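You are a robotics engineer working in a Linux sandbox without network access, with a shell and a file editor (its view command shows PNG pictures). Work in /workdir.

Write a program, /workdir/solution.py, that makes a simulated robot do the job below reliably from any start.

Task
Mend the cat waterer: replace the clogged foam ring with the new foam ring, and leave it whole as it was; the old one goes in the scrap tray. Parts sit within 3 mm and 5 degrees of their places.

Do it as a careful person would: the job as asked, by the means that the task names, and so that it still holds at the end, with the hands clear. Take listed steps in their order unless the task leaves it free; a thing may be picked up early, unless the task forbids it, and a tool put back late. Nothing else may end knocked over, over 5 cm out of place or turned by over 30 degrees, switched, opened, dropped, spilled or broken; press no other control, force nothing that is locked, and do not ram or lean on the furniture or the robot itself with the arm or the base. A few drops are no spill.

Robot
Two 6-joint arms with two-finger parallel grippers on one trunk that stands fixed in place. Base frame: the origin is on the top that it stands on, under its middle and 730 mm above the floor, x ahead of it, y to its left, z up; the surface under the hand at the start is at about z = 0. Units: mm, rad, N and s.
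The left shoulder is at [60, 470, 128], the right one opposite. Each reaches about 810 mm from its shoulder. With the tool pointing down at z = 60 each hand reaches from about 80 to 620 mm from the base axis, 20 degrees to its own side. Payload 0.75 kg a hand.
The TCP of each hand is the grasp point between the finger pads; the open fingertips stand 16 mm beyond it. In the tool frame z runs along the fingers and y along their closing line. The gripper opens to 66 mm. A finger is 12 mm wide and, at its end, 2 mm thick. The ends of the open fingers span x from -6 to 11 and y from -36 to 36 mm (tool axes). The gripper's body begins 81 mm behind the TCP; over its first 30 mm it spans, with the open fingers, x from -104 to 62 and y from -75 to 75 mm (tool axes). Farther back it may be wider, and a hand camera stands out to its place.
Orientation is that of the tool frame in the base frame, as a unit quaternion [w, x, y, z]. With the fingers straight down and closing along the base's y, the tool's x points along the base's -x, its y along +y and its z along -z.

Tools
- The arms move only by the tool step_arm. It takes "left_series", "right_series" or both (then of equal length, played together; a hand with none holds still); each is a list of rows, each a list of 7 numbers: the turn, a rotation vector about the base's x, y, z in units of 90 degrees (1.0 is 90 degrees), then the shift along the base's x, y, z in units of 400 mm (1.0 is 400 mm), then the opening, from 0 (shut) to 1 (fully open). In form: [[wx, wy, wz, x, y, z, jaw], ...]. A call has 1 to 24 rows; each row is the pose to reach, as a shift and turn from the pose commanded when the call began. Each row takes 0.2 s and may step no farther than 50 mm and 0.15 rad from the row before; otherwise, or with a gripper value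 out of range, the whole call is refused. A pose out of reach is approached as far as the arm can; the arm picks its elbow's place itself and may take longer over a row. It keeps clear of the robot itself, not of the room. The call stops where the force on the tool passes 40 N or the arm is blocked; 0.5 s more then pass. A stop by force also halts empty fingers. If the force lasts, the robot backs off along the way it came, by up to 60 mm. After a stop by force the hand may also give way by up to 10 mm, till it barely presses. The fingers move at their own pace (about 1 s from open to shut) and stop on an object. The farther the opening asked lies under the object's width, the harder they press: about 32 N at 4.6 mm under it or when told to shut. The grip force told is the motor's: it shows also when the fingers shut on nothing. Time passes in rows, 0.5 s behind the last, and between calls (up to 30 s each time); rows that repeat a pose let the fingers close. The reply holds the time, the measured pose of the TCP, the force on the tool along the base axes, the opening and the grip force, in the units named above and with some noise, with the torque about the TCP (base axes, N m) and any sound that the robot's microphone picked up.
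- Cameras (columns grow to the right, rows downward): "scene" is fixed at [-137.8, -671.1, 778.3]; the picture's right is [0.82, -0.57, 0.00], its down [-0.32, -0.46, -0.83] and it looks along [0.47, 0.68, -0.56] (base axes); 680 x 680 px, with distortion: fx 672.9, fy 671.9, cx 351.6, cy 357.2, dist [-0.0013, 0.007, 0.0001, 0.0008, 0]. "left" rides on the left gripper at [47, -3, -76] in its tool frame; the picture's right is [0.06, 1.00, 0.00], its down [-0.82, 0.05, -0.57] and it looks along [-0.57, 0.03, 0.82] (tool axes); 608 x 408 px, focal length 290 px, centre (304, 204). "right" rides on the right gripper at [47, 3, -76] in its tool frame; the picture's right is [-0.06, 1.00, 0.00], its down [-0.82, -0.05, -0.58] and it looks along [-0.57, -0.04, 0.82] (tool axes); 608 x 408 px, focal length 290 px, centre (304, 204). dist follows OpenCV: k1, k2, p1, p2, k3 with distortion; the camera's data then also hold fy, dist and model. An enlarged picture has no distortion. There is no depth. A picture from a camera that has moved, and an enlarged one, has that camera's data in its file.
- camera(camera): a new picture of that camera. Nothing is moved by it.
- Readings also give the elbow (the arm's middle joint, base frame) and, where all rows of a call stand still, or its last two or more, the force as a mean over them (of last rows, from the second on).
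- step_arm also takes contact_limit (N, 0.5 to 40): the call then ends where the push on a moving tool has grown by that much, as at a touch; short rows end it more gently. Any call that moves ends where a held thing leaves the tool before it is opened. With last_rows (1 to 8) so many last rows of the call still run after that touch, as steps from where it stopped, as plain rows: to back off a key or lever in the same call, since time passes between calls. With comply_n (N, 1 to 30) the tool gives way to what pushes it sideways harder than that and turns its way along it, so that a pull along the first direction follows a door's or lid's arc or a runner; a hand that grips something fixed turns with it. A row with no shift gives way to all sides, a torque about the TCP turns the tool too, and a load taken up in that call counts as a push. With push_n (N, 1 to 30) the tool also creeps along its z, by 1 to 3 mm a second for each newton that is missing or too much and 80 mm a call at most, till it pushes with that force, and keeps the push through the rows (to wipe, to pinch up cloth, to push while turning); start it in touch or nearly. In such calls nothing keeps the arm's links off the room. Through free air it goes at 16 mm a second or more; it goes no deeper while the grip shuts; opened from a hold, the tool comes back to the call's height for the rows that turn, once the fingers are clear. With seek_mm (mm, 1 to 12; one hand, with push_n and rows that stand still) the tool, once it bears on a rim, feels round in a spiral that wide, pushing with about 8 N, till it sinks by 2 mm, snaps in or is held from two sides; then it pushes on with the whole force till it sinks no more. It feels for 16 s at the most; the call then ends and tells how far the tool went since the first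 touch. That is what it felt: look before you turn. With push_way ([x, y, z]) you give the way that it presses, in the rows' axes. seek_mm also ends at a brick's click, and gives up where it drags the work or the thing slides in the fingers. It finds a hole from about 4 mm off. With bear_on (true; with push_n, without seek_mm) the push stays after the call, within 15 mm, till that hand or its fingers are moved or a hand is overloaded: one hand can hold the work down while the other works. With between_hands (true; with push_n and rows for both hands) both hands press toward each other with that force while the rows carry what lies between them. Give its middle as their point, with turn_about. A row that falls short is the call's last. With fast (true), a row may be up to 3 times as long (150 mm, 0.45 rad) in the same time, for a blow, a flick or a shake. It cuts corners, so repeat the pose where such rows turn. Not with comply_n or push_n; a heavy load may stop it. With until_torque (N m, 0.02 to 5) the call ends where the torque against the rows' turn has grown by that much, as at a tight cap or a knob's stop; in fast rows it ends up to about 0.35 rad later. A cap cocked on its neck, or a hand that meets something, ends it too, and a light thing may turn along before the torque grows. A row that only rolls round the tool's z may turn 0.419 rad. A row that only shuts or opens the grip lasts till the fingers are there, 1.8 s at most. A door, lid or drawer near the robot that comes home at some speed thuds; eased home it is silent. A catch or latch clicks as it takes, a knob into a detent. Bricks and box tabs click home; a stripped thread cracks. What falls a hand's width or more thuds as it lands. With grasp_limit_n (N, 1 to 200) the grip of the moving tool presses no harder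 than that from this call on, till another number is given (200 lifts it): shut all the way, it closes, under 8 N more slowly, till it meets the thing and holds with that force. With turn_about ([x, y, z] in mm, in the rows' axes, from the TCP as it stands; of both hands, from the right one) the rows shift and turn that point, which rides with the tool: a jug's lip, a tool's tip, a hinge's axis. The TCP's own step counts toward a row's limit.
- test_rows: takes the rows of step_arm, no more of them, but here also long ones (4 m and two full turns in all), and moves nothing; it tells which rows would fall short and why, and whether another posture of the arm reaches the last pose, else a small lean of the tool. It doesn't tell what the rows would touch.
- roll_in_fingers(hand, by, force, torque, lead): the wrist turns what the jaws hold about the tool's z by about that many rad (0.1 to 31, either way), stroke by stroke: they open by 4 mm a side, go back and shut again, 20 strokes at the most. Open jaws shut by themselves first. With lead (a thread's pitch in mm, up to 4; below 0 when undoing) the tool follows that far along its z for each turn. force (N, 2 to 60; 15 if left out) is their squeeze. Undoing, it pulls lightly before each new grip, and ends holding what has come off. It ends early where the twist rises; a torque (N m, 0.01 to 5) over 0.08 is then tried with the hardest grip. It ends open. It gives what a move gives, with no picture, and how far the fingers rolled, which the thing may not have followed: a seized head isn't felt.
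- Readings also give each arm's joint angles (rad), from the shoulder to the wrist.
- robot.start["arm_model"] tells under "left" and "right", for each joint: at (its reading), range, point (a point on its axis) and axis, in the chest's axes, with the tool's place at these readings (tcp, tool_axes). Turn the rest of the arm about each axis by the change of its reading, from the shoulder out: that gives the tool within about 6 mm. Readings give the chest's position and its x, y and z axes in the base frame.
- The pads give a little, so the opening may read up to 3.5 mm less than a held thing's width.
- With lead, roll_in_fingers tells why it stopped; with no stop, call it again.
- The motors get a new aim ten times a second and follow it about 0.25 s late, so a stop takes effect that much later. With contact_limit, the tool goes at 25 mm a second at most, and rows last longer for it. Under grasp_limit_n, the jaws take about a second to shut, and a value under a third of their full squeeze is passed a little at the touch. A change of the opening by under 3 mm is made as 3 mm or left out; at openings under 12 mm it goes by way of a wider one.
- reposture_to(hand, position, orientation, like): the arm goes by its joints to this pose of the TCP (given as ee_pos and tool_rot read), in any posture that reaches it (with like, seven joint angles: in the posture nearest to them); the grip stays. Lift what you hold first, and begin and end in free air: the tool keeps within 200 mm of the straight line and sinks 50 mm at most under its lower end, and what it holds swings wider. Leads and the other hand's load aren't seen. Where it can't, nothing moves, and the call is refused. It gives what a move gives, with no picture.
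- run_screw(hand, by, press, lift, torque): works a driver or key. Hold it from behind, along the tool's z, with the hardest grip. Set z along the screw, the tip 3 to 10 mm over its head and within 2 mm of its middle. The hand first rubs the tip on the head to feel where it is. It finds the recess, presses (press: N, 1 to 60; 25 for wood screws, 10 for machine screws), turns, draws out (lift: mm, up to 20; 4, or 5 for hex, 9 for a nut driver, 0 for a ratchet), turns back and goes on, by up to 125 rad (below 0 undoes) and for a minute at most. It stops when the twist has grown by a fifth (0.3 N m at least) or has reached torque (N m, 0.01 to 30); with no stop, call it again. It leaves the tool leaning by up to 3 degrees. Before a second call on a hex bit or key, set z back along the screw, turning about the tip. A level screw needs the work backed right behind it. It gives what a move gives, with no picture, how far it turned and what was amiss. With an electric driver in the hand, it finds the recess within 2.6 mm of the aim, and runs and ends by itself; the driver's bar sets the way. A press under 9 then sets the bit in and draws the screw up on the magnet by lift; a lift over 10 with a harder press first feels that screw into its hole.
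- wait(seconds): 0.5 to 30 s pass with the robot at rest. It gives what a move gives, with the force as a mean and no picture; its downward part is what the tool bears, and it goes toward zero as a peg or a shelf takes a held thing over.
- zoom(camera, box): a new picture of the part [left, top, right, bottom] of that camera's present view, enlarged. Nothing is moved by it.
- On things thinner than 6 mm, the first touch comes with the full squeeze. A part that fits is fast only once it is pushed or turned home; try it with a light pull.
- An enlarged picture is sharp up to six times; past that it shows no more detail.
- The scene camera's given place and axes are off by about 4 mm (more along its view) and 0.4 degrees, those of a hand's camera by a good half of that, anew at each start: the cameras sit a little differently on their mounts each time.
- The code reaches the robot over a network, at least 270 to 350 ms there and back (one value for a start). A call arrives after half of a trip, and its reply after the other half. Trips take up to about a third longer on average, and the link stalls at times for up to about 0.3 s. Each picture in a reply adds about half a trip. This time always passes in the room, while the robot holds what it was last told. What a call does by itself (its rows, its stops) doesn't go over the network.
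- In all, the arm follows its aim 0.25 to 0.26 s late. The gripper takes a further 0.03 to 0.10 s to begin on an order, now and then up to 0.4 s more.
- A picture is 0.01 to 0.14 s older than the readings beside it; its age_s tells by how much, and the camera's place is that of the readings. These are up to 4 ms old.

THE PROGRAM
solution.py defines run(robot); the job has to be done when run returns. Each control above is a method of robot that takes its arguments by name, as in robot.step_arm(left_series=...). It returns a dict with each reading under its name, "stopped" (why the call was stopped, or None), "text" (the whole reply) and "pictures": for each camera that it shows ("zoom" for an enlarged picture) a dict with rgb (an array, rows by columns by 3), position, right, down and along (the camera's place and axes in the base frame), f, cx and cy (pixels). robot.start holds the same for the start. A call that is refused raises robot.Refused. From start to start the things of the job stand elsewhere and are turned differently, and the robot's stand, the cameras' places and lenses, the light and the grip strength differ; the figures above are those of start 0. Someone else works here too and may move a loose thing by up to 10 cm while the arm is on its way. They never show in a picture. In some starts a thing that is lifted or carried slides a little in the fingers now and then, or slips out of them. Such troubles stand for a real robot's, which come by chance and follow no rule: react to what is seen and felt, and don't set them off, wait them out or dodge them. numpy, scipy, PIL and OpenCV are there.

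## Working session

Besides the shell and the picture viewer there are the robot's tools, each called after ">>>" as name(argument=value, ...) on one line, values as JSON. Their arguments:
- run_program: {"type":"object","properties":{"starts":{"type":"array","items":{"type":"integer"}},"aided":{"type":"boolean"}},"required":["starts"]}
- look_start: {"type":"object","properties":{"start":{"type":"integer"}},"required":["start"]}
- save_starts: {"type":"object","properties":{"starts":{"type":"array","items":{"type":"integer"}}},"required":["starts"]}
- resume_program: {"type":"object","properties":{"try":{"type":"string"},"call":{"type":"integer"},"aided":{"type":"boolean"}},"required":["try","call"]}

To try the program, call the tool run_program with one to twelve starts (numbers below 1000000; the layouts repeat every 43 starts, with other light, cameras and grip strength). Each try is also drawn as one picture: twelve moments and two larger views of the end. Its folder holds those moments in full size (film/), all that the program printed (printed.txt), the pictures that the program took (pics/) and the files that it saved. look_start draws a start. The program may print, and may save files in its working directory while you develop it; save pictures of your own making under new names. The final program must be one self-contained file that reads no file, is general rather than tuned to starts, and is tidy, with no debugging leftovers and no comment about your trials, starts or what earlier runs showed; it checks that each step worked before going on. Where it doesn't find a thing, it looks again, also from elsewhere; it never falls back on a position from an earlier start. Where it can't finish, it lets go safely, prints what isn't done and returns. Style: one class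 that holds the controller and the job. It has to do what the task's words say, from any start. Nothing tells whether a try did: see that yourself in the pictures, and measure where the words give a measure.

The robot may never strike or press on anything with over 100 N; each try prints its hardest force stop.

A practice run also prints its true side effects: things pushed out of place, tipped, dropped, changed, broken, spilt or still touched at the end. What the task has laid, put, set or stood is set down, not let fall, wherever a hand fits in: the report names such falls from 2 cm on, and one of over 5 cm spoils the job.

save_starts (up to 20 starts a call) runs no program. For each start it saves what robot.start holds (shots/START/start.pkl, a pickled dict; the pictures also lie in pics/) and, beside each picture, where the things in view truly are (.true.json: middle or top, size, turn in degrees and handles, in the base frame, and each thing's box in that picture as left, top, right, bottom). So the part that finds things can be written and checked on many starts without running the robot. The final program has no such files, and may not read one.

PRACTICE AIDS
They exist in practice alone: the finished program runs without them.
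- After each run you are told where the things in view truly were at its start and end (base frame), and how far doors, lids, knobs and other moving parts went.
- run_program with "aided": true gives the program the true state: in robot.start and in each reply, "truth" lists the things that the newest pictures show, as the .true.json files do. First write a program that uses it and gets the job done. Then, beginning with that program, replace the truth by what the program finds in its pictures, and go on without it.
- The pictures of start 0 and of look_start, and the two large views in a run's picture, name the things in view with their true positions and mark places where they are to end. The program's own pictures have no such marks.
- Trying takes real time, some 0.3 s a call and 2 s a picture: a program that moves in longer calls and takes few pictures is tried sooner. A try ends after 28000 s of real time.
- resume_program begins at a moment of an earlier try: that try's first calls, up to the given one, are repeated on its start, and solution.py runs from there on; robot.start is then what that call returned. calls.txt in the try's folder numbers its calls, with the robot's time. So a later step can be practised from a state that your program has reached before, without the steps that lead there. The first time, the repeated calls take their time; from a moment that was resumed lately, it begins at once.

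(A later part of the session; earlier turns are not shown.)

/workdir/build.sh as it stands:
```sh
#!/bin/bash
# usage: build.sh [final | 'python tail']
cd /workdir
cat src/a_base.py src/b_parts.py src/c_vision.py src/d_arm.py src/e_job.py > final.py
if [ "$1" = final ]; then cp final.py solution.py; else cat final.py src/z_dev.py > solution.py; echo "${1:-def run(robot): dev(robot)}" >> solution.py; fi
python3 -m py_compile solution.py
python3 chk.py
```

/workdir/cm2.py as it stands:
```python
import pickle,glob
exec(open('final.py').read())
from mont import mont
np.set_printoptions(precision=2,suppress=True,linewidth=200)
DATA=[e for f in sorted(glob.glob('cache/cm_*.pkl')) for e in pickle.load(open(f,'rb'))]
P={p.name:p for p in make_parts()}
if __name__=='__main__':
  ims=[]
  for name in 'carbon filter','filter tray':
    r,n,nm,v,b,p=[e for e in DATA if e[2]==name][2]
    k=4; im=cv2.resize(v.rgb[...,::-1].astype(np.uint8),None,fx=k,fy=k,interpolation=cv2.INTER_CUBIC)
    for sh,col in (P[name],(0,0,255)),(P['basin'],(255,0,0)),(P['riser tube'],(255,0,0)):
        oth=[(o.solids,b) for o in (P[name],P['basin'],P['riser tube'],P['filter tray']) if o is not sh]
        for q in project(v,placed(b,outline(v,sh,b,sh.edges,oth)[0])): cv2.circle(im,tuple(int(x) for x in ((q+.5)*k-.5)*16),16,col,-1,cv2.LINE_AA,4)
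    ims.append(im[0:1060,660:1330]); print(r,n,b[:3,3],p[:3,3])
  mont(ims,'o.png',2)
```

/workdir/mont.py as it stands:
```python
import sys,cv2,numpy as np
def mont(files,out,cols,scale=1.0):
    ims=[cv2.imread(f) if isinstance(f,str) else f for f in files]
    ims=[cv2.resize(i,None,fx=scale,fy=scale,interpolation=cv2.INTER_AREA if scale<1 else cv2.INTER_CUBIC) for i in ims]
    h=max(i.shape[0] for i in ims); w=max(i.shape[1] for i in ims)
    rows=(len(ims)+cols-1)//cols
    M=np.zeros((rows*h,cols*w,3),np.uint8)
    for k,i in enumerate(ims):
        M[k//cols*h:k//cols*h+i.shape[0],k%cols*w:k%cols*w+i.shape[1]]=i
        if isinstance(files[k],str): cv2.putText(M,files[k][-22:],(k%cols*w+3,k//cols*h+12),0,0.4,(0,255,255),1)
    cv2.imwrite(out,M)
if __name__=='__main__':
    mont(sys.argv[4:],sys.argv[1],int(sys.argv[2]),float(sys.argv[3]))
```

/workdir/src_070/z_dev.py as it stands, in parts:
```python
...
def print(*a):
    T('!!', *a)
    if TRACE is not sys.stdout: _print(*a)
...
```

View /workdir/runs/071_start128/film.png

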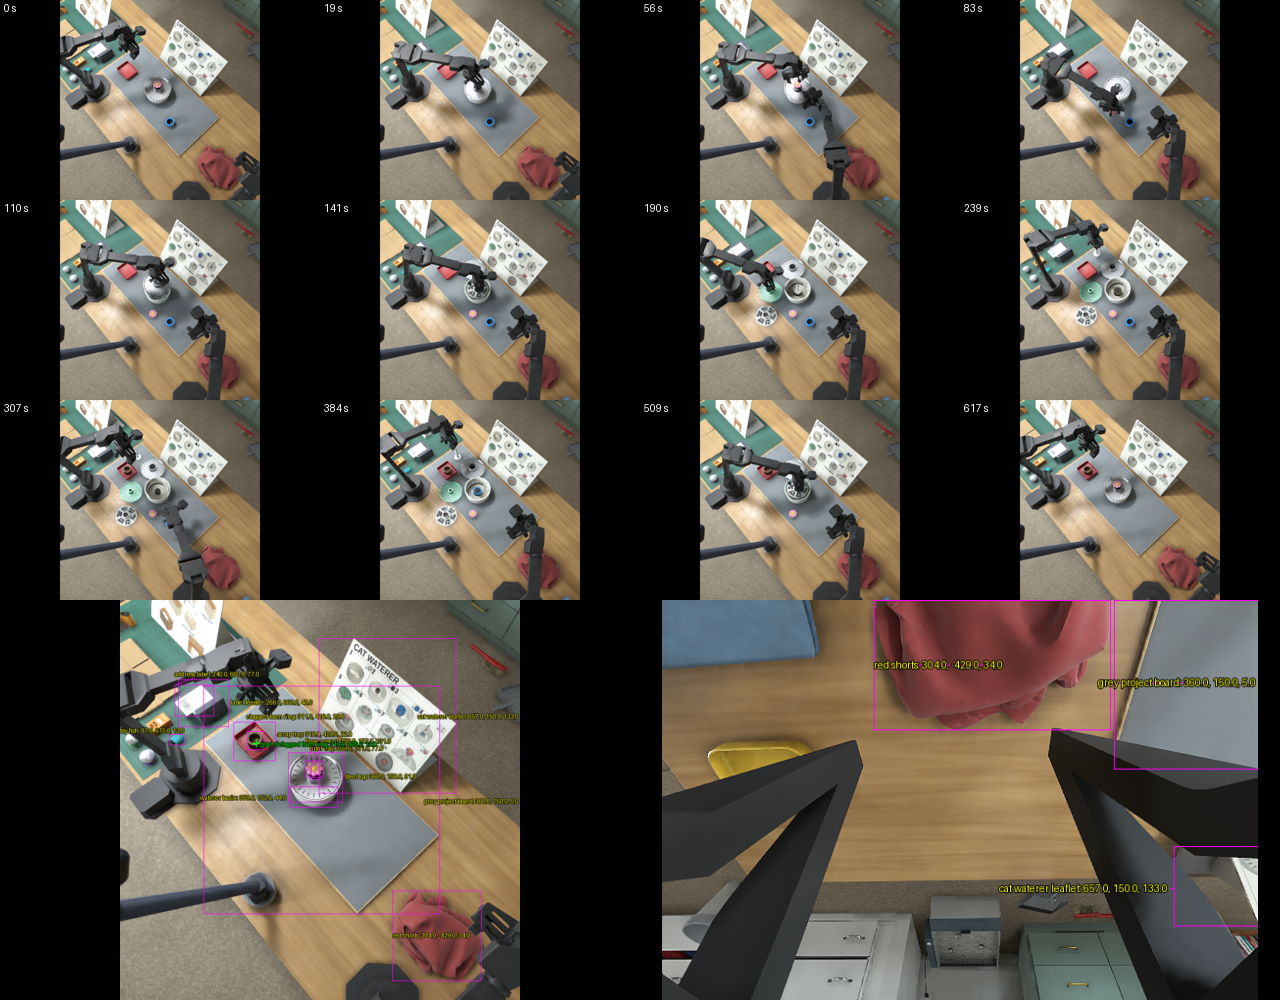

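```bash
cd /workdir && ls runs/071_start128 && ls runs/071_start128/pics | tail -30 && tail -60 runs/071_start128/calls.txt | cut -c1-150; cat src/z_dev.py
```

```text
calls.txt
film
film.png
pics
printed.txt
solution.py
243_left.json
243_left.png
249_left.json
249_left.png
263_left.json
263_left.png
266_left.json
266_left.png
268_left.json
268_left.png
274_left.json
274_left.png
288_left.json
288_left.png
290_left.json
290_left.png
292_left.json
292_left.png
299_left.json
299_left.png
313_left.json
313_left.png
315_left.json
315_left.png
317_left.json
317_left.png
323_left.json
323_left.png
334_left.json
334_left.png
233 496.1 s step_arm
234 496.4 s camera
235 498.3 s step_arm
236 499.7 s step_arm
237 501.1 s step_arm
238 502.6 s step_arm
239 508.7 s step_arm
240 510.1 s step_arm
241 511.6 s step_arm
242 513.4 s step_arm
243 515.3 s step_arm
244 517.0 s step_arm
245 519.4 s step_arm
246 522.5 s step_arm
247 522.8 s camera
248 526.9 s step_arm
249 527.2 s camera
250 529.6 s step_arm
251 529.9 s camera
252 531.9 s step_arm
253 534.9 s step_arm
254 536.7 s step_arm
255 540.6 s step_arm
256 543.6 s step_arm
257 544.0 s camera
258 545.7 s step_arm
259 547.2 s step_arm
260 548.6 s step_arm
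261 550.0 s step_arm
262 554.9 s step_arm
263 556.3 s step_arm
264 557.8 s step_arm
265 559.2 s step_arm
266 560.7 s step_arm
267 562.4 s step_arm
268 564.8 s step_arm
269 566.8 s step_arm
270 567.2 s camera
271 571.1 s step_arm
272 571.4 s camera
273 575.0 s step_arm
274 575.4 s camera
275 577.4 s step_arm
276 580.4 s step_arm
277 582.2 s step_arm
278 586.3 s step_arm
279 589.2 s step_arm
280 589.5 s camera
281 591.6 s step_arm
282 593.1 s step_arm
283 594.5 s step_arm
284 596.0 s step_arm
285 598.5 s step_arm
286 599.9 s step_arm
287 601.6 s step_arm
288 604.0 s step_arm
289 607.9 s step_arm
290 608.2 s camera
291 611.8 s step_arm
292 616.7 s step_arm


# ================================================================ development harness (not part of the final file)
import pickle, sys, traceback, json, time
np.set_printoptions(precision=1, suppress=True, linewidth=220)
TRACE = open('trace.txt', 'w') if not globals().get('OFFLINE') else sys.stdout
_print = print
def T(*a): _print(*a, file=TRACE, flush=True)
def print(*a):
    T('!!', *a)
    if TRACE is not sys.stdout: _print(*a)
class Break(BaseException): pass
class Tape:
    brk = False
    """Logs every call; first replays the calls of an earlier run from its log."""
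    def __init__(s, robot, replay=None, upto=0):
        s.r, s.log, s.n, s.upto, s.truth, s.last = robot, [], 0, upto, {}, None
        s.Refused = getattr(robot, 'Refused', KeyError)
        s.old = pickle.load(open(f'/workdir/runs/{replay}/log.pkl', 'rb')) if replay else None
        s.start = s.keep('start', {}, s.thaw(s.old[0][2]) if replay else dict(robot.start))
    def thaw(s, r):
        r = dict(r); r['pictures'] = {k: {**p, 'rgb': cv2.imdecode(p['png'], 1)} for k, p in r.get('pictures', {}).items()}; return r
    def keep(s, name, kw, r):
        o = dict(r); o['pictures'] = {k: {**{a: b for a, b in p.items() if a != 'rgb'}, 'png': p['png'] if 'png' in p else cv2.imencode('.png', np.asarray(p['rgb'], np.uint8))[1]} for k, p in (r.get('pictures') or {}).items()}
        s.log.append((name, kw, o))
        if 'left_ee_pos' in r: s.last = r
        if o['pictures']: s.truth = {t['name']: t for t in r.get('truth') or []}
        return r
    def __getattr__(s, name):
        def call(**kw):
            if s.brk and s.n == s.upto: s.brk = False; raise Break()
            s.n += 1
            if s.old and s.n <= s.upto:
                if s.n >= len(s.old): raise SystemExit('end of log')
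                assert s.old[s.n][0] == name, (s.n, s.old[s.n][0], name)
                return s.keep(name, s.old[s.n][1], s.thaw(s.old[s.n][2]))
            if s.r is None: raise SystemExit('end of replay')
            return s.keep(name, kw, getattr(s.r, name)(**kw))
        return call
    def save(s): pickle.dump(s.log, open('log.pkl', 'wb'))
def instrument(job, tape):
    g = globals(); depth = [0]
    def where(): return '/'.join(f.name for f in traceback.extract_stack() if f.name in vars(WatererRepair) and f.name not in ('mend', 'send', 'attempt'))
    send = job.send
    def traced(arm, aims, **kw):
        try: return send(arm, aims, **kw)
        finally:
            r = tape.last; extra = [l for l in r['text'].split('\n') if not l.startswith(('left_', 'right_', 'time', 'chest', 'stopped')) and 'joints allow' not in l]
            T(tape.n, arm.name[0].upper(), where(), arm.pose[:3, 3], 'F', r.get(arm.name + '_mean force') or r[arm.name + '_force'], 'gap', arm.gap, r[arm.name + '_grip_force'], (r['stopped'] or '').replace('stopped in ', '').replace('the force on the tool changed by as much as was asked', 'touch')[:60], *extra)
    job.send = traced
    def wrap(name):
        f = g[name]
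        def w(view, shape, *a, **k):
            depth[0] += 1
            try: pose, q = f(view, shape, *a, **k)
            finally: depth[0] -= 1
            if not depth[0]:
                t = next((t for n, t in tape.truth.items() if shape.name in n and 'leaflet' not in n), None); e = ''
                if t and 'centre' in t:
                    ref = next((p for p in job.parts if p.name == shape.name), job.basin)
                    e = 'err %s true yaw %s tilt %s' % (placed(pose, np.array([0, 0, (ref.foot + ref.top) / 2])) - t['centre'], t.get('yaw'), t.get('tilt'))
                T(tape.n, '  see', name, shape.name, pose[:3, 3], np.degrees([-pose[1, 2], pose[0, 2], heading(pose)]), 'q %.2f' % q, e)
                if g.get('SEEN') is not None: SEEN.append((tape.n, SimpleNamespace(**vars(view[0] if isinstance(view, list) else view)), shape, pose, q, a, k))
            return pose, q
        g[name] = w
    wrap('locate'); wrap('refine')
    lf = g['locate_fallen']
    def lf2(views, part, *a):
        depth[0] += 1
        try: out = lf(views, part, *a)
        finally: depth[0] -= 1
        t = next((t for n, t in tape.truth.items() if part.name in n), None)
        T(tape.n, '  locate_fallen', part.name, [(placed(p, np.array([0, 0, (part.foot + part.top) / 2])), round(tilt(p) / DEG)) for p in out], t and (t['centre'], t.get('tilt')))
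        return out
    g['locate_fallen'] = lf2
def dev(robot, replay=None, upto=0, body=None, after=None):
    tape = Tape(robot, replay, upto); job = WatererRepair(tape); instrument(job, tape); globals()['JOB'] = job
    tape.brk = bool(after)
    try:
        try: (body or WatererRepair.mend)(job)
        except Break: after(job, tape)
    except Exception: T(traceback.format_exc()[-1500:]); print(traceback.format_exc()[-120:])
    finally:
        if robot is not None: tape.save()
    for a in job.arms: T(a.name, 'skew', a.skew * 1e3, 'mount', a.mount)
    print('calls', tape.n, 'time', tape.last['time'])
    return job

def mishaps(plan):
    """plan: {(part name, nth lift): (dx, dy, height of lowest point or None, lean deg, yaw deg)}: the hand drops the part there"""
    def body(job):
        let_up, count = job.let_up, {}
        def hook():
            let_up()
            for arm in job.arms:
                part = arm.holds
                if part is None or not any(f.name == 'grasp' for f in traceback.extract_stack()): continue
                count[part.name] = count.get(part.name, 0) + 1
                what = plan.get((part.name, count[part.name]))
                if not what: continue
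                dx, dy, z, lean, yaw = what
                goal = moved(arm.pose, (dx, dy, 0))
                if lean: goal = hand_pose(goal[:3, 3], outward(arm, goal[:3, 3]) + yaw * DEG, lean * DEG)
                job.move(arm, goal)
                if z: job.move(arm, moved(goal, (0, 0, z - lowest(part, goal @ arm.held))), step=10)
                print('DROP', part.name, what)
                arm.holds = None; job.set_jaw(arm, 66); job.move(arm, moved(arm.pose, (0, 0, 60))); arm.holds = part; job.note_slip(arm)
        job.let_up = hook; job.mend()
    return body

def drops(count_of, salt=0):
    def body(job):
        rng = np.random.default_rng(salt + int(abs(sum(job.robot.start['left_ee_pos'] + job.robot.start['right_ee_pos'])) * 10)); let_up, count = job.let_up, {}
        pairs = [(p.name, n) for p in job.parts[4:] for n in (0, 1)] + [('clogged foam ring', 0), ('new foam ring', 1)]
        plan = {pairs[i]: rng.uniform(0, 1) for i in rng.choice(len(pairs), count_of, replace=False)}
        def hook():
            let_up(); arm = job.left; part = arm.holds; names = [f.name for f in traceback.extract_stack()]
            if part is None or 'grasp' not in names or 'stand_up' in names: return
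            f = plan.pop((part.name, int('put_on' in names)), None)
            if f is None: return
            to = job.basin.pose if 'put_on' in names else job.scrap if part is job.old_ring else job.free_spot(part, [arm])
            job.move(arm, moved(arm.pose, f * between(arm.pose, to)[:3] * [1, 1, 0]))
            print('DROP', part.name, 'on' if 'put_on' in names else 'off', between(job.basin.pose, arm.pose)[:2].round())
            arm.holds = None; job.set_jaw(arm, 66); job.move(arm, moved(arm.pose, (0, 0, 40))); arm.holds = part; job.note_slip(arm)
        job.let_up = hook; job.mend()
    return body
def resumed(robot, runs, body=None, steps=99):
    """replays an earlier whole try with its own code, then hands the state to the present code"""
    import io
    for r in runs:
        log = pickle.load(open(f"/workdir/runs/{r}/log.pkl", "rb"))
        ks = [k for k in range(1, len(log)) if abs(log[k][2].get("time", 0) - robot.start["time"]) < .15 and norm(np.subtract(log[k][2]["left_ee_pos"], robot.start["left_ee_pos"])) < 1]
        if ks: break
    g = {'OFFLINE': True}; done = [0]
    with contextlib.redirect_stdout(io.StringIO()):
        exec(compile(open(f'/workdir/runs/{r}/solution.py').read(), 's', 'exec'), g); Old = g['Tape']; W = g['WatererRepair']; att = W.attempt
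        class T2(Old):
            def __init__(s, robot, replay=None, upto=0): Old.__init__(s, None, r, ks[0])
            def save(s): pass
        def attempt(s, *a): att(s, *a); done[0] += 1
        g['Tape'], W.attempt = T2, attempt
        try: g['run'](SimpleNamespace(start=log[0][2]))
        except SystemExit: pass
    old = g['JOB']; T('resumed', r, ks[0], old.robot.n, 'steps done', done[0])
    def go(job):
        by = {p.name: p for p in job.parts}; job.robot.n = ks[0]; job.robot.old = None
        for p in old.parts: by[p.name].pose, by[p.name].heading = p.pose, p.heading
        if len(old.parts) < 9: job.note_pump()
        job.stack = [by[p.name] for p in old.stack]
        for a, b in zip(job.arms, old.arms): vars(a).update(vars(b)); a.holds = b.holds and by[b.holds.name]
        for k in ('scrap', 'clutter', 'bearing', 'sounds'): setattr(job, k, getattr(old, k))
        att, count = job.attempt, [0]
        def attempt(*a):
            count[0] += 1
            if done[0] < count[0] <= done[0] + steps: att(*a)
        job.attempt = attempt; (body or WatererRepair.mend)(job)
    dev(robot, r, 0, go)
```

```bash
cd /workdir && cat > solution.py <<'E'
def run(robot):
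    r = robot.camera(camera="scene")
    seen = {t['name']: t for t in r.get('truth') or []}
    r = robot.camera(camera="left")
    seen.update({t['name']: t for t in r.get('truth') or []})
    for n, t in seen.items():
        if any(k in n for k in ('filter', 'steel', 'flower', 'riser', 'basin', 'ring', 'pump')):
            print(n, {k: v for k, v in t.items() if k in ('centre', 'yaw', 'tilt')})
E
cat cb2.py cb3.py cb4.py cm3.py | head -150; cat tr.sh
```

```text
import glob,re,sys,subprocess,numpy as np
name=sys.argv[1]; fold={'carbon filter':60,'filter tray':20,'steel top':15}[name]
def nums(s): return [float(x) for x in re.findall(r'-?\d+\.?\d*',s)]
rows=[]
for d in sorted(glob.glob('runs/0[2-9][0-9]_start*')):
    if d[5:8] not in sys.argv[2:]: continue
    L=subprocess.run(['./tr.sh',d[5:],'0','1999'],capture_output=True,text=True).stdout.split('\n')
    for i,l in enumerate(L):
        if 'put_in/insert/travel' in l and f'see {name}' in L[i+1]:
            hand=nums(re.findall(r'\[[^\]]*\]',l)[0]); p,a=[nums(x) for x in re.findall(r'\[[^\]]*\]',L[i+1])[:2]]
            j=i+2
            while j<len(L) and 'release/set_jaw' not in L[j] and 'insert/travel' not in L[j]: j+=1
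            if j>=len(L) or 'release' not in L[j]: continue
            h2,F=[nums(x) for x in re.findall(r'\[[^\]]*\]',L[j-1])[:2]]; h3=nums(re.findall(r'\[[^\]]*\]',L[j])[0])
            k=j
            while f'see {name}' not in L[k]: k+=1
            p2,a2=[nums(x) for x in re.findall(r'\[[^\]]*\]',L[k])[:2]]; b=nums(re.findall(r'\[[^\]]*\]',L[k-1])[0])
            spin=(a2[2]-a[2]+fold/2)%fold-fold/2
            rows.append((abs(spin),f"{d[5:]:14s} spin {spin:5.1f} tilt {a[0]:4.1f} {a[1]:4.1f} relz {h2[2]-hand[2]+p[2]-b[2]:4.1f} Fz {F[2]:5.1f} hand moves {np.round(np.subtract(h3,h2),1)} end dz {p2[2]-b[2]:.1f}"))
rows.sort(reverse=True); print(len(rows))
for r in rows[:int(__import__('os').environ.get('N',40))]: print(r[1])
A=np.array([[float(x) for x in re.findall(r'(?:tilt|relz|Fz|dz) +(-?[\d.]+)',r[1])]+[float(re.findall(r'tilt +\S+ +(\S+)',r[1])[0])] for r in rows])
print('tiltx relz Fz enddz tilty', np.round(np.median(A,0),2), np.round(A.std(0),2))
import glob,re,sys,subprocess,numpy as np
np.set_printoptions(precision=2,suppress=True,linewidth=200)
def nums(s): return [float(x) for x in re.findall(r'-?\d+\.?\d*',s)]
def br(l): return [np.array(nums(x)) for x in re.findall(r'\[[^\]]*\]',l)]
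TR={d:subprocess.run(['./tr.sh',d[5:],'0','1999'],capture_output=True,text=True).stdout.split('\n') for d in sorted(glob.glob('runs/0[2-9][0-9]_start*')) if d[5:8] in sys.argv[1:]}
for name,fold in ('filter tray',20),('carbon filter',60),('steel top',15):
  rows=[]
  for d,L in TR.items():
    for i,l in enumerate(L):
        if 'put_in/insert/travel' in l and f'see {name}' in L[i+1]:
            hand=br(l)[0]; p,a=br(L[i+1])[:2]; pm=p+np.array([np.radians(a[1]),-np.radians(a[0]),0])*65
            j=i+2
            while j<len(L) and 'release/set_jaw' not in L[j] and 'insert/travel' not in L[j]: j+=1
            if j>=len(L) or 'release' not in L[j]: continue
            h2=br(L[j-1])[0]; h3=br(L[j])[0]; k=j; m=i
            while f'see {name}' not in L[k]: k+=1
            while 'ref waterer' not in L[m]: m-=1
            p2,a2=br(L[k])[:2]; b=br(L[k-1])[0]; b0=br(L[m])[0]
            rows.append(np.r_[(pm+h2-hand-b0)[:2],(h3-h2)[:2],(p2-b0)[:2],(p2-b),(a2[2]-a[2]+fold/2)%fold-fold/2,np.hypot(*(p2-b)[:2])])
  R=np.array(rows); print(name,len(R),'\n expect  handmove  end-b0  end-b(xyz) spin dist\n',np.median(R,0),'\n',R.std(0),'\n',np.sort(R[:,-1])[-6:],np.sort(abs(R[:,-2]))[-4:])
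exec(open('cb3.py').read().split("for name,fold")[0])
for name in 'steel top','carbon filter','filter tray','riser tube','clogged foam ring':
  for key in 'take/find/travel','close_on/travel':
    rows=[]
    for d,L in TR.items():
        for i,l in enumerate(L[:-3]):
            if key in l and f'see {name}' in L[i+3] and 'ref waterer' in L[i+2]:
                p,a=br(L[i+3])[:2]; b,c=br(L[i+2])[:2]; w=br(L[i+1])[0]
                f=lambda p,a:p+np.array([np.radians(a[1]),-np.radians(a[0]),0])*65
                rows.append(np.r_[f(p,a)-f(b,c),a[:2],c[:2]]); break
    R=np.array(rows); print(name,key,len(R),np.median(R,0),(np.percentile(R,84,0)-np.percentile(R,16,0))[:3]/2)
from cm2 import *
CIR={'carbon filter':[(67.8,62.3),(60.7,62.3),(29.5,62.3),(20.4,82.4),(16.5,83.3)],
'filter tray':[(75.3,62.3),(70.8,62.1),(70.8,54.5),(14.3,86),(8.7,86)],
'steel top':[(86,77.4),(85.6,71),(81.7,77.7),(78.1,72.9),(28.5,73.5),(25.2,99.2),(21.5,99.5)]}
UNDER={'carbon filter':['basin','riser tube','filter tray'],'filter tray':['basin','riser tube'],'steel top':['basin','riser tube']}
for name,cs in CIR.items():
    print(name)
    for r,z in cs:
        A,y,w=[],[],[]
        for run,n,nm,v,b,p in DATA:
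            if nm!=name: continue
            if name=='steel top':
                ref=[e[4] for e in DATA if e[0]==run and e[2]!='steel top']; b=b.copy(); b[:3,3]=np.median([q[:3,3]+q[:3,2]*70 for q in ref],0)-b[:3,2]*70
            sh=make_part('c',circles((r,z)),P[name].solids)
            b=b@frame(turn=(0,0,heading(p)-heading(b)))
            pts,nor,off,cl=match(v,sh,p,2.0,[(P[o].solids,b) for o in UNDER[name]])
            f=lambda q,T:(project(v,placed(T,q))*nor).sum(1)
            obs=f(pts,p)+off; base=f(pts,b)
            A.append(np.c_[f(pts*[1+1/r,1+1/r,1],b)-base,f(pts+[0,0,1],b)-base]); y.append(obs-base); w.append(cl**2)
        A,y,w=np.vstack(A),np.concatenate(y),np.concatenate(w); k=w.copy()
        for _ in range(10):
            x=np.linalg.solve(A.T*k@A,A.T*k@y); k=w/(1+((y-A@x)/.6)**2)
        print('  ',(r,z),'->',np.array([r,z])+x,'n',len(y),'w %.2f'%w.mean(),'inl %.2f'%(k.sum()/w.sum()))
#!/bin/bash
# tr.sh run from to : compact trace
awk -v a=${2:-0} -v b=${3:-99999} '{n=($1+0>0)?$1+0:n} n>=a && n<=b' /workdir/runs/$1*/trace.txt | grep -v '^  File\|^    [a-z~^]' | sed 's/take_off\///; s/true yaw/ty/; s/scrap_old_ring\///; s/put_on\///; s/  see locate/ see/; s/  see refine/ ref/; s/\/move / /; s/; the commanded.*//; s/ (\(left\|right\) hand)//; s/  */ /g; s/\[ /[/g' | cut -c1-170
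```

>>> resume_program(try="071_start128", call=289, aided=true)

```text
start 128: the program ran to its end; ended at 609 s after 2 calls; force stops 0; side effects: none; picture: runs/072_start128/film.png
truly, at the start (base frame, mm): new foam ring middle [277.0, -59.0, 25.0], turned 25.0 degrees; filter tray middle [360.0, 150.0, 77.0], turned -90.0 degrees; carbon filter middle [360.0, 150.0, 77.0], turned -90.0 degrees; steel top middle [360.0, 150.0, 91.0], turned -90.0 degrees; riser tube middle [360.0, 150.0, 90.0], turned -90.0 degrees; flower spout middle [360.0, 150.0, 131.0], turned -90.0 degrees; scrap top [310.0, 420.0, 13.0], turned -90.0 degrees; scrap tray middle [310.0, 420.0, 22.0], turned -90.0 degrees; red shorts middle [304.0, -429.0, 34.0], its own corners (two of the hem, then the upper outer ends) [[258.0, -419.0, 1.0], [267.0, -548.0, 1.0], [371.0, -547.0, 5.0], [397.0, -399.0, 2.0]], the middle of its top edge [324.0, -505.0, 1.0], 18% lying open; waterer basin middle [360.0, 150.0, 44.0], turned -90.0 degrees; grey project board middle [360.0, 150.0, 5.0], turned -90.0 degrees; address label middle [240.0, 660.0, 77.0], turned -90.0 degrees; label feeder middle [266.0, 660.0, 40.0], turned -90.0 degrees; cat waterer leaflet middle [657.0, 150.0, 133.0], turned -90.0 degrees; toy fish middle [97.0, 615.0, 13.0], turned -5.0 degrees
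truly, at the end (base frame, mm): filter tray middle [359.0, 151.0, 77.0], turned -90.0 degrees; carbon filter middle [360.0, 149.0, 77.0], turned -91.0 degrees; steel top middle [360.0, 150.0, 91.0], turned -91.0 degrees; riser tube middle [359.0, 152.0, 90.0], turned -90.0 degrees; flower spout middle [359.0, 152.0, 131.0], turned -90.0 degrees; clogged foam ring middle [311.0, 416.0, 29.0], turned -90.0 degrees; scrap top [310.0, 420.0, 13.0], turned -90.0 degrees; waterer basin middle [359.0, 152.0, 44.0], turned -90.0 degrees; grey project board middle [360.0, 150.0, 5.0], turned -90.0 degrees; red shorts middle [304.0, -429.0, 34.0], its own corners (two of the hem, then the upper outer ends) [[258.0, -419.0, 1.0], [267.0, -548.0, 1.0], [371.0, -547.0, 5.0], [397.0, -399.0, 2.0]], the middle of its top edge [324.0, -505.0, 1.0], 18% lying open; scrap tray middle [310.0, 420.0, 22.0], turned -90.0 degrees; cat waterer leaflet middle [657.0, 150.0, 133.0], turned -90.0 degrees
filter tray {'centre': [359.0, 151.0, 77.0], 'yaw': -90.0, 'tilt': 0}
carbon filter {'centre': [360.0, 149.0, 77.0], 'yaw': -91.0, 'tilt': 0}
steel top {'centre': [360.0, 150.0, 91.0], 'yaw': -91.0, 'tilt': 0}
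riser tube {'centre': [359.0, 152.0, 90.0], 'yaw': -90.0, 'tilt': 0}
flower spout {'centre': [359.0, 152.0, 131.0], 'yaw': -90.0, 'tilt': 0}
clogged foam ring {'centre': [311.0, 416.0, 29.0], 'yaw': -90.0, 'tilt': 0}
waterer basin {'centre': [359.0, 152.0, 44.0], 'yaw': -90.0, 'tilt': 0}
```

```bash
cd /workdir && ./build.sh
```

```text
(no output)
```

>>> run_program(starts=[128,135], aided=true)

```text
start 128: the program ran to its end; ended at 629 s after 291 calls; force stops 0; side effects: none; picture: runs/073_start128/film.png
truly, at the start (base frame, mm): new foam ring middle [277.0, -59.0, 25.0], turned 25.0 degrees; filter tray middle [360.0, 150.0, 77.0], turned -90.0 degrees; carbon filter middle [360.0, 150.0, 77.0], turned -90.0 degrees; steel top middle [360.0, 150.0, 91.0], turned -90.0 degrees; riser tube middle [360.0, 150.0, 90.0], turned -90.0 degrees; flower spout middle [360.0, 150.0, 131.0], turned -90.0 degrees; scrap top [310.0, 420.0, 13.0], turned -90.0 degrees; scrap tray middle [310.0, 420.0, 22.0], turned -90.0 degrees; red shorts middle [304.0, -429.0, 34.0], its own corners (two of the hem, then the upper outer ends) [[258.0, -419.0, 1.0], [267.0, -548.0, 1.0], [371.0, -547.0, 5.0], [397.0, -399.0, 2.0]], the middle of its top edge [324.0, -505.0, 1.0], 18% lying open; waterer basin middle [360.0, 150.0, 44.0], turned -90.0 degrees; grey project board middle [360.0, 150.0, 5.0], turned -90.0 degrees; address label middle [240.0, 660.0, 77.0], turned -90.0 degrees; label feeder middle [266.0, 660.0, 40.0], turned -90.0 degrees; cat waterer leaflet middle [657.0, 150.0, 133.0], turned -90.0 degrees; toy fish middle [97.0, 615.0, 13.0], turned -5.0 degrees
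truly, at the end (base frame, mm): filter tray middle [361.0, 149.0, 77.0], turned -91.0 degrees; carbon filter middle [361.0, 148.0, 77.0], turned -91.0 degrees; steel top middle [360.0, 148.0, 91.0], turned -90.0 degrees; flower spout middle [360.0, 149.0, 131.0], turned -90.0 degrees; clogged foam ring middle [312.0, 416.0, 29.0], turned -97.0 degrees; scrap top [310.0, 420.0, 13.0], turned -90.0 degrees; scrap tray middle [310.0, 420.0, 22.0], turned -90.0 degrees; red shorts middle [304.0, -429.0, 34.0], its own corners (two of the hem, then the upper outer ends) [[258.0, -419.0, 1.0], [267.0, -548.0, 1.0], [371.0, -547.0, 5.0], [397.0, -399.0, 2.0]], the middle of its top edge [324.0, -505.0, 1.0], 18% lying open; waterer basin middle [360.0, 149.0, 44.0], turned -90.0 degrees; grey project board middle [360.0, 150.0, 5.0], turned -90.0 degrees; address label middle [240.0, 660.0, 77.0], turned -90.0 degrees; label feeder middle [266.0, 660.0, 40.0], turned -90.0 degrees; cat waterer leaflet middle [657.0, 150.0, 133.0], turned -90.0 degrees; toy fish middle [97.0, 615.0, 13.0], turned -5.0 degrees
The new foam ring is no longer where it was.
The waterer is mended.
calls 291 time 628.7

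start 135: the program ran to its end; ended at 712 s after 318 calls; force stops 0; side effects: none; picture: runs/073_start135/film.png
truly, at the start (base frame, mm): new foam ring middle [287.0, -36.0, 25.0], turned 100.0 degrees; filter tray middle [360.0, 200.0, 77.0], turned -90.0 degrees; steel top middle [360.0, 200.0, 91.0], turned -90.0 degrees; flower spout middle [360.0, 200.0, 131.0], turned -90.0 degrees; scrap top [310.0, 470.0, 13.0], turned -90.0 degrees; red shorts middle [304.0, -379.0, 34.0], its own corners (two of the hem, then the upper outer ends) [[258.0, -369.0, 1.0], [267.0, -498.0, 1.0], [371.0, -497.0, 5.0], [397.0, -349.0, 2.0]], the middle of its top edge [324.0, -455.0, 1.0], 18% lying open; scrap tray middle [310.0, 470.0, 22.0], turned -90.0 degrees; address label middle [240.0, 710.0, 77.0], turned -90.0 degrees; label feeder middle [266.0, 710.0, 40.0], turned -90.0 degrees; waterer basin middle [360.0, 200.0, 44.0], turned -90.0 degrees; toy fish middle [97.0, 665.0, 13.0], turned -5.0 degrees; grey project board middle [360.0, 200.0, 5.0], turned -90.0 degrees
truly, at the end (base frame, mm): filter tray middle [360.0, 201.0, 77.0], turned -90.0 degrees; carbon filter middle [360.0, 202.0, 77.0], turned -90.0 degrees; steel top middle [360.0, 202.0, 91.0], turned -90.0 degrees; flower spout middle [359.0, 201.0, 131.0], turned -90.0 degrees; clogged foam ring middle [310.0, 472.0, 29.0], turned -90.0 degrees; scrap top [310.0, 470.0, 13.0], turned -90.0 degrees; red shorts middle [304.0, -379.0, 34.0], its own corners (two of the hem, then the upper outer ends) [[258.0, -369.0, 1.0], [267.0, -498.0, 1.0], [371.0, -497.0, 5.0], [397.0, -349.0, 2.0]], the middle of its top edge [324.0, -455.0, 1.0], 18% lying open; scrap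 tray middle [310.0, 470.0, 22.0], turned -90.0 degrees; address label middle [240.0, 710.0, 77.0], turned -90.0 degrees; label feeder middle [266.0, 710.0, 40.0], turned -90.0 degrees; waterer basin middle [359.0, 201.0, 44.0], turned -90.0 degrees; toy fish middle [97.0, 665.0, 13.0], turned -5.0 degrees; grey project board middle [360.0, 200.0, 5.0], turned -90.0 degrees
The new foam ring is no longer where it was.
The waterer is mended.
calls 318 time 711.5
```

```bash
cd /workdir && ls runs/071_start128/pics | grep png | tr '\n' ' '; cat runs/071_start128/pics/288_left.json; cat > m1.py <<'E'
import cv2,sys,numpy as np
d=sys.argv[1]; ims=[]
for n in sys.argv[2:]:
    im=cv2.imread(f'runs/{d}/pics/{n}_left.png'); cv2.putText(im,n,(5,20),0,.7,(0,255,255),2); ims.append(im)
while len(ims)%2: ims.append(ims[0]*0)
cv2.imwrite('o.png',np.vstack([np.hstack(ims[i:i+2]) for i in range(0,len(ims),2)]))
E
python m1.py 071_start128 263 266 268 274 288 313
```

```text
000_left.png 000_right.png 000_scene.png 001_scene.png 002_scene.png 004_left.png 005_left.png 008_left.png 010_left.png 013_left.png 017_right.png 018_right.png 020_right.png 024_left.png 034_left.png 043_left.png 051_left.png 057_left.png 060_left.png 062_left.png 070_left.png 077_left.png 079_left.png 082_left.png 090_left.png 096_left.png 098_left.png 100_left.png 108_left.png 114_left.png 116_left.png 123_left.png 131_left.png 138_left.png 144_left.png 146_left.png 149_left.png 151_left.png 158_left.png 163_left.png 165_left.png 168_left.png 170_left.png 173_right.png 175_right.png 183_right.png 189_right.png 193_left.png 195_left.png 203_left.png 212_left.png 215_left.png 217_left.png 223_left.png 239_left.png 241_left.png 243_left.png 249_left.png 263_left.png 266_left.png 268_left.png 274_left.png 288_left.png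 290_left.png 292_left.png 299_left.png 313_left.png 315_left.png 317_left.png 323_left.png 334_left.png {"position": [274.6, 141.4, 259.3], "right": [-0.0675, 0.997, 0.0375], "down": [0.7969, 0.0313, 0.6032], "along": [0.6003, 0.0707, -0.7967], "f": 289.5, "cx": 304.0, "cy": 204.0, "age_s": 0.129}
```

View /workdir/o.png

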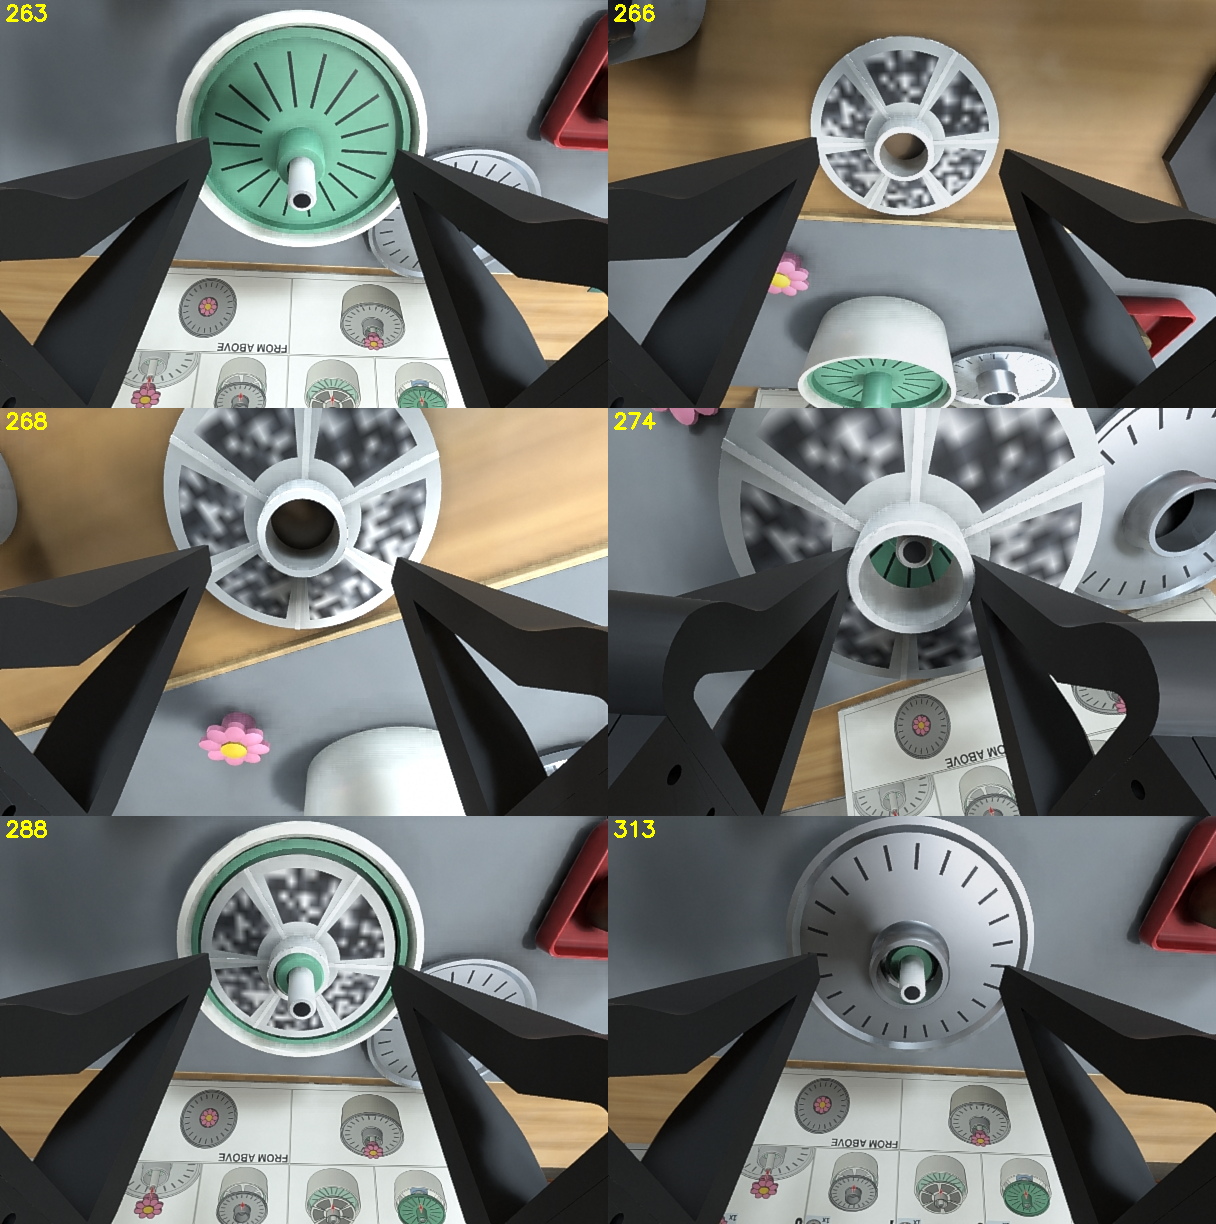

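```bash
cd /workdir && cat cm.py cm2.py; ls cache | head -40; python cb3.py 065 069 073
```

```text
import sys,pickle,io,contextlib,numpy as np,cv2
from types import SimpleNamespace
def seen(r,upto):
    log = pickle.load(open(f"/workdir/runs/{r}/log.pkl", "rb"))
    g={'OFFLINE':True,'SEEN':[]}
    with contextlib.redirect_stdout(io.StringIO()):
        exec(compile(open(f'/workdir/runs/{r}/solution.py').read(), 's', 'exec'), g); Old=g['Tape']
        class T2(Old):
            def __init__(s, robot, replay=None, upto_=0): Old.__init__(s, None, r, upto)
            def save(s): pass
        g['Tape']=T2
        try: g['run'](SimpleNamespace(start=log[0][2]))
        except SystemExit: pass
    out=[]; S=g['SEEN']
    for a,b in zip(S,S[1:]):
        if a[0]==b[0] and a[2].name=='waterer' and b[2].name in ('carbon filter','filter tray','steel top','riser tube'):
            v=b[1]; v.maps={}; out.append((r,b[0],b[2].name,v,a[3],b[3]))
    return out
if __name__=='__main__':
    for r in sys.argv[1:]: pickle.dump(seen(r,96),open(f'cache/cm_{r}.pkl','wb'))
import pickle,glob
exec(open('final.py').read())
from mont import mont
np.set_printoptions(precision=2,suppress=True,linewidth=200)
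DATA=[e for f in sorted(glob.glob('cache/cm_*.pkl')) for e in pickle.load(open(f,'rb'))]
P={p.name:p for p in make_parts()}
if __name__=='__main__':
  ims=[]
  for name in 'carbon filter','filter tray':
    r,n,nm,v,b,p=[e for e in DATA if e[2]==name][2]
    k=4; im=cv2.resize(v.rgb[...,::-1].astype(np.uint8),None,fx=k,fy=k,interpolation=cv2.INTER_CUBIC)
    for sh,col in (P[name],(0,0,255)),(P['basin'],(255,0,0)),(P['riser tube'],(255,0,0)):
        oth=[(o.solids,b) for o in (P[name],P['basin'],P['riser tube'],P['filter tray']) if o is not sh]
        for q in project(v,placed(b,outline(v,sh,b,sh.edges,oth)[0])): cv2.circle(im,tuple(int(x) for x in ((q+.5)*k-.5)*16),16,col,-1,cv2.LINE_AA,4)
    ims.append(im[0:1060,660:1330]); print(r,n,b[:3,3],p[:3,3])
  mont(ims,'o.png',2)
027_start0.pkl
027_start7.pkl
028_start11.pkl
028_start12.pkl
028_start13.pkl
028_start14.pkl
029_start27.pkl
031_start28.pkl
031_start29.pkl
031_start30.pkl
031_start31.pkl
031_start32.pkl
031_start33.pkl
031_start34.pkl
031_start36.pkl
031_start37.pkl
031_start38.pkl
031_start40.pkl
035_start44.pkl
041_start54.pkl
046_start3.pkl
053_start83.pkl
J_031_start28.pkl
J_031_start29.pkl
J_031_start30.pkl
J_031_start31.pkl
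J_031_start32.pkl
J_031_start33.pkl
J_031_start34.pkl
J_031_start40.pkl
cm_069_start113.pkl
cm_069_start115.pkl
cm_069_start116.pkl
cm_069_start117.pkl
cm_069_start118.pkl
cm_069_start119.pkl
cm_069_start120.pkl
cm_069_start121.pkl
cm_069_start123.pkl
cm_069_start124.pkl
filter tray 25 
 expect  handmove  end-b0  end-b(xyz) spin dist
 [-0.55  0.29  0.8  -0.1  -0.9  -0.2  -1.   -0.4   1.   -0.1   1.04] 
 [0.38 0.26 0.89 0.84 0.27 0.25 0.2  0.26 0.15 0.55 0.25] 
 [1.25 1.26 1.28 1.3  1.61 1.7 ] [0.9 0.9 1.3 1.5]
carbon filter 28 
 expect  handmove  end-b0  end-b(xyz) spin dist
 [-0.65  0.01  0.    0.   -0.8  -0.25 -0.8  -0.3   2.    0.1   1.21] 
 [0.65 0.55 0.38 0.5  0.71 0.76 0.7  0.8  0.63 5.81 0.68] 
 [1.94 1.99 2.   2.1  2.35 2.59] [ 2.9  4.5 21.2 23.8]
steel top 25 
 expect  handmove  end-b0  end-b(xyz) spin dist
 [ 0.26  0.11  0.    0.   -0.2  -0.4   0.   -0.2   0.    0.    0.61] 
 [0.55 0.51 0.42 0.44 0.75 0.74 0.49 0.63 0.09 0.88 0.55] 
 [1.2  1.25 1.42 1.5  1.8  1.9 ] [1.1 1.2 1.2 3.4]
```

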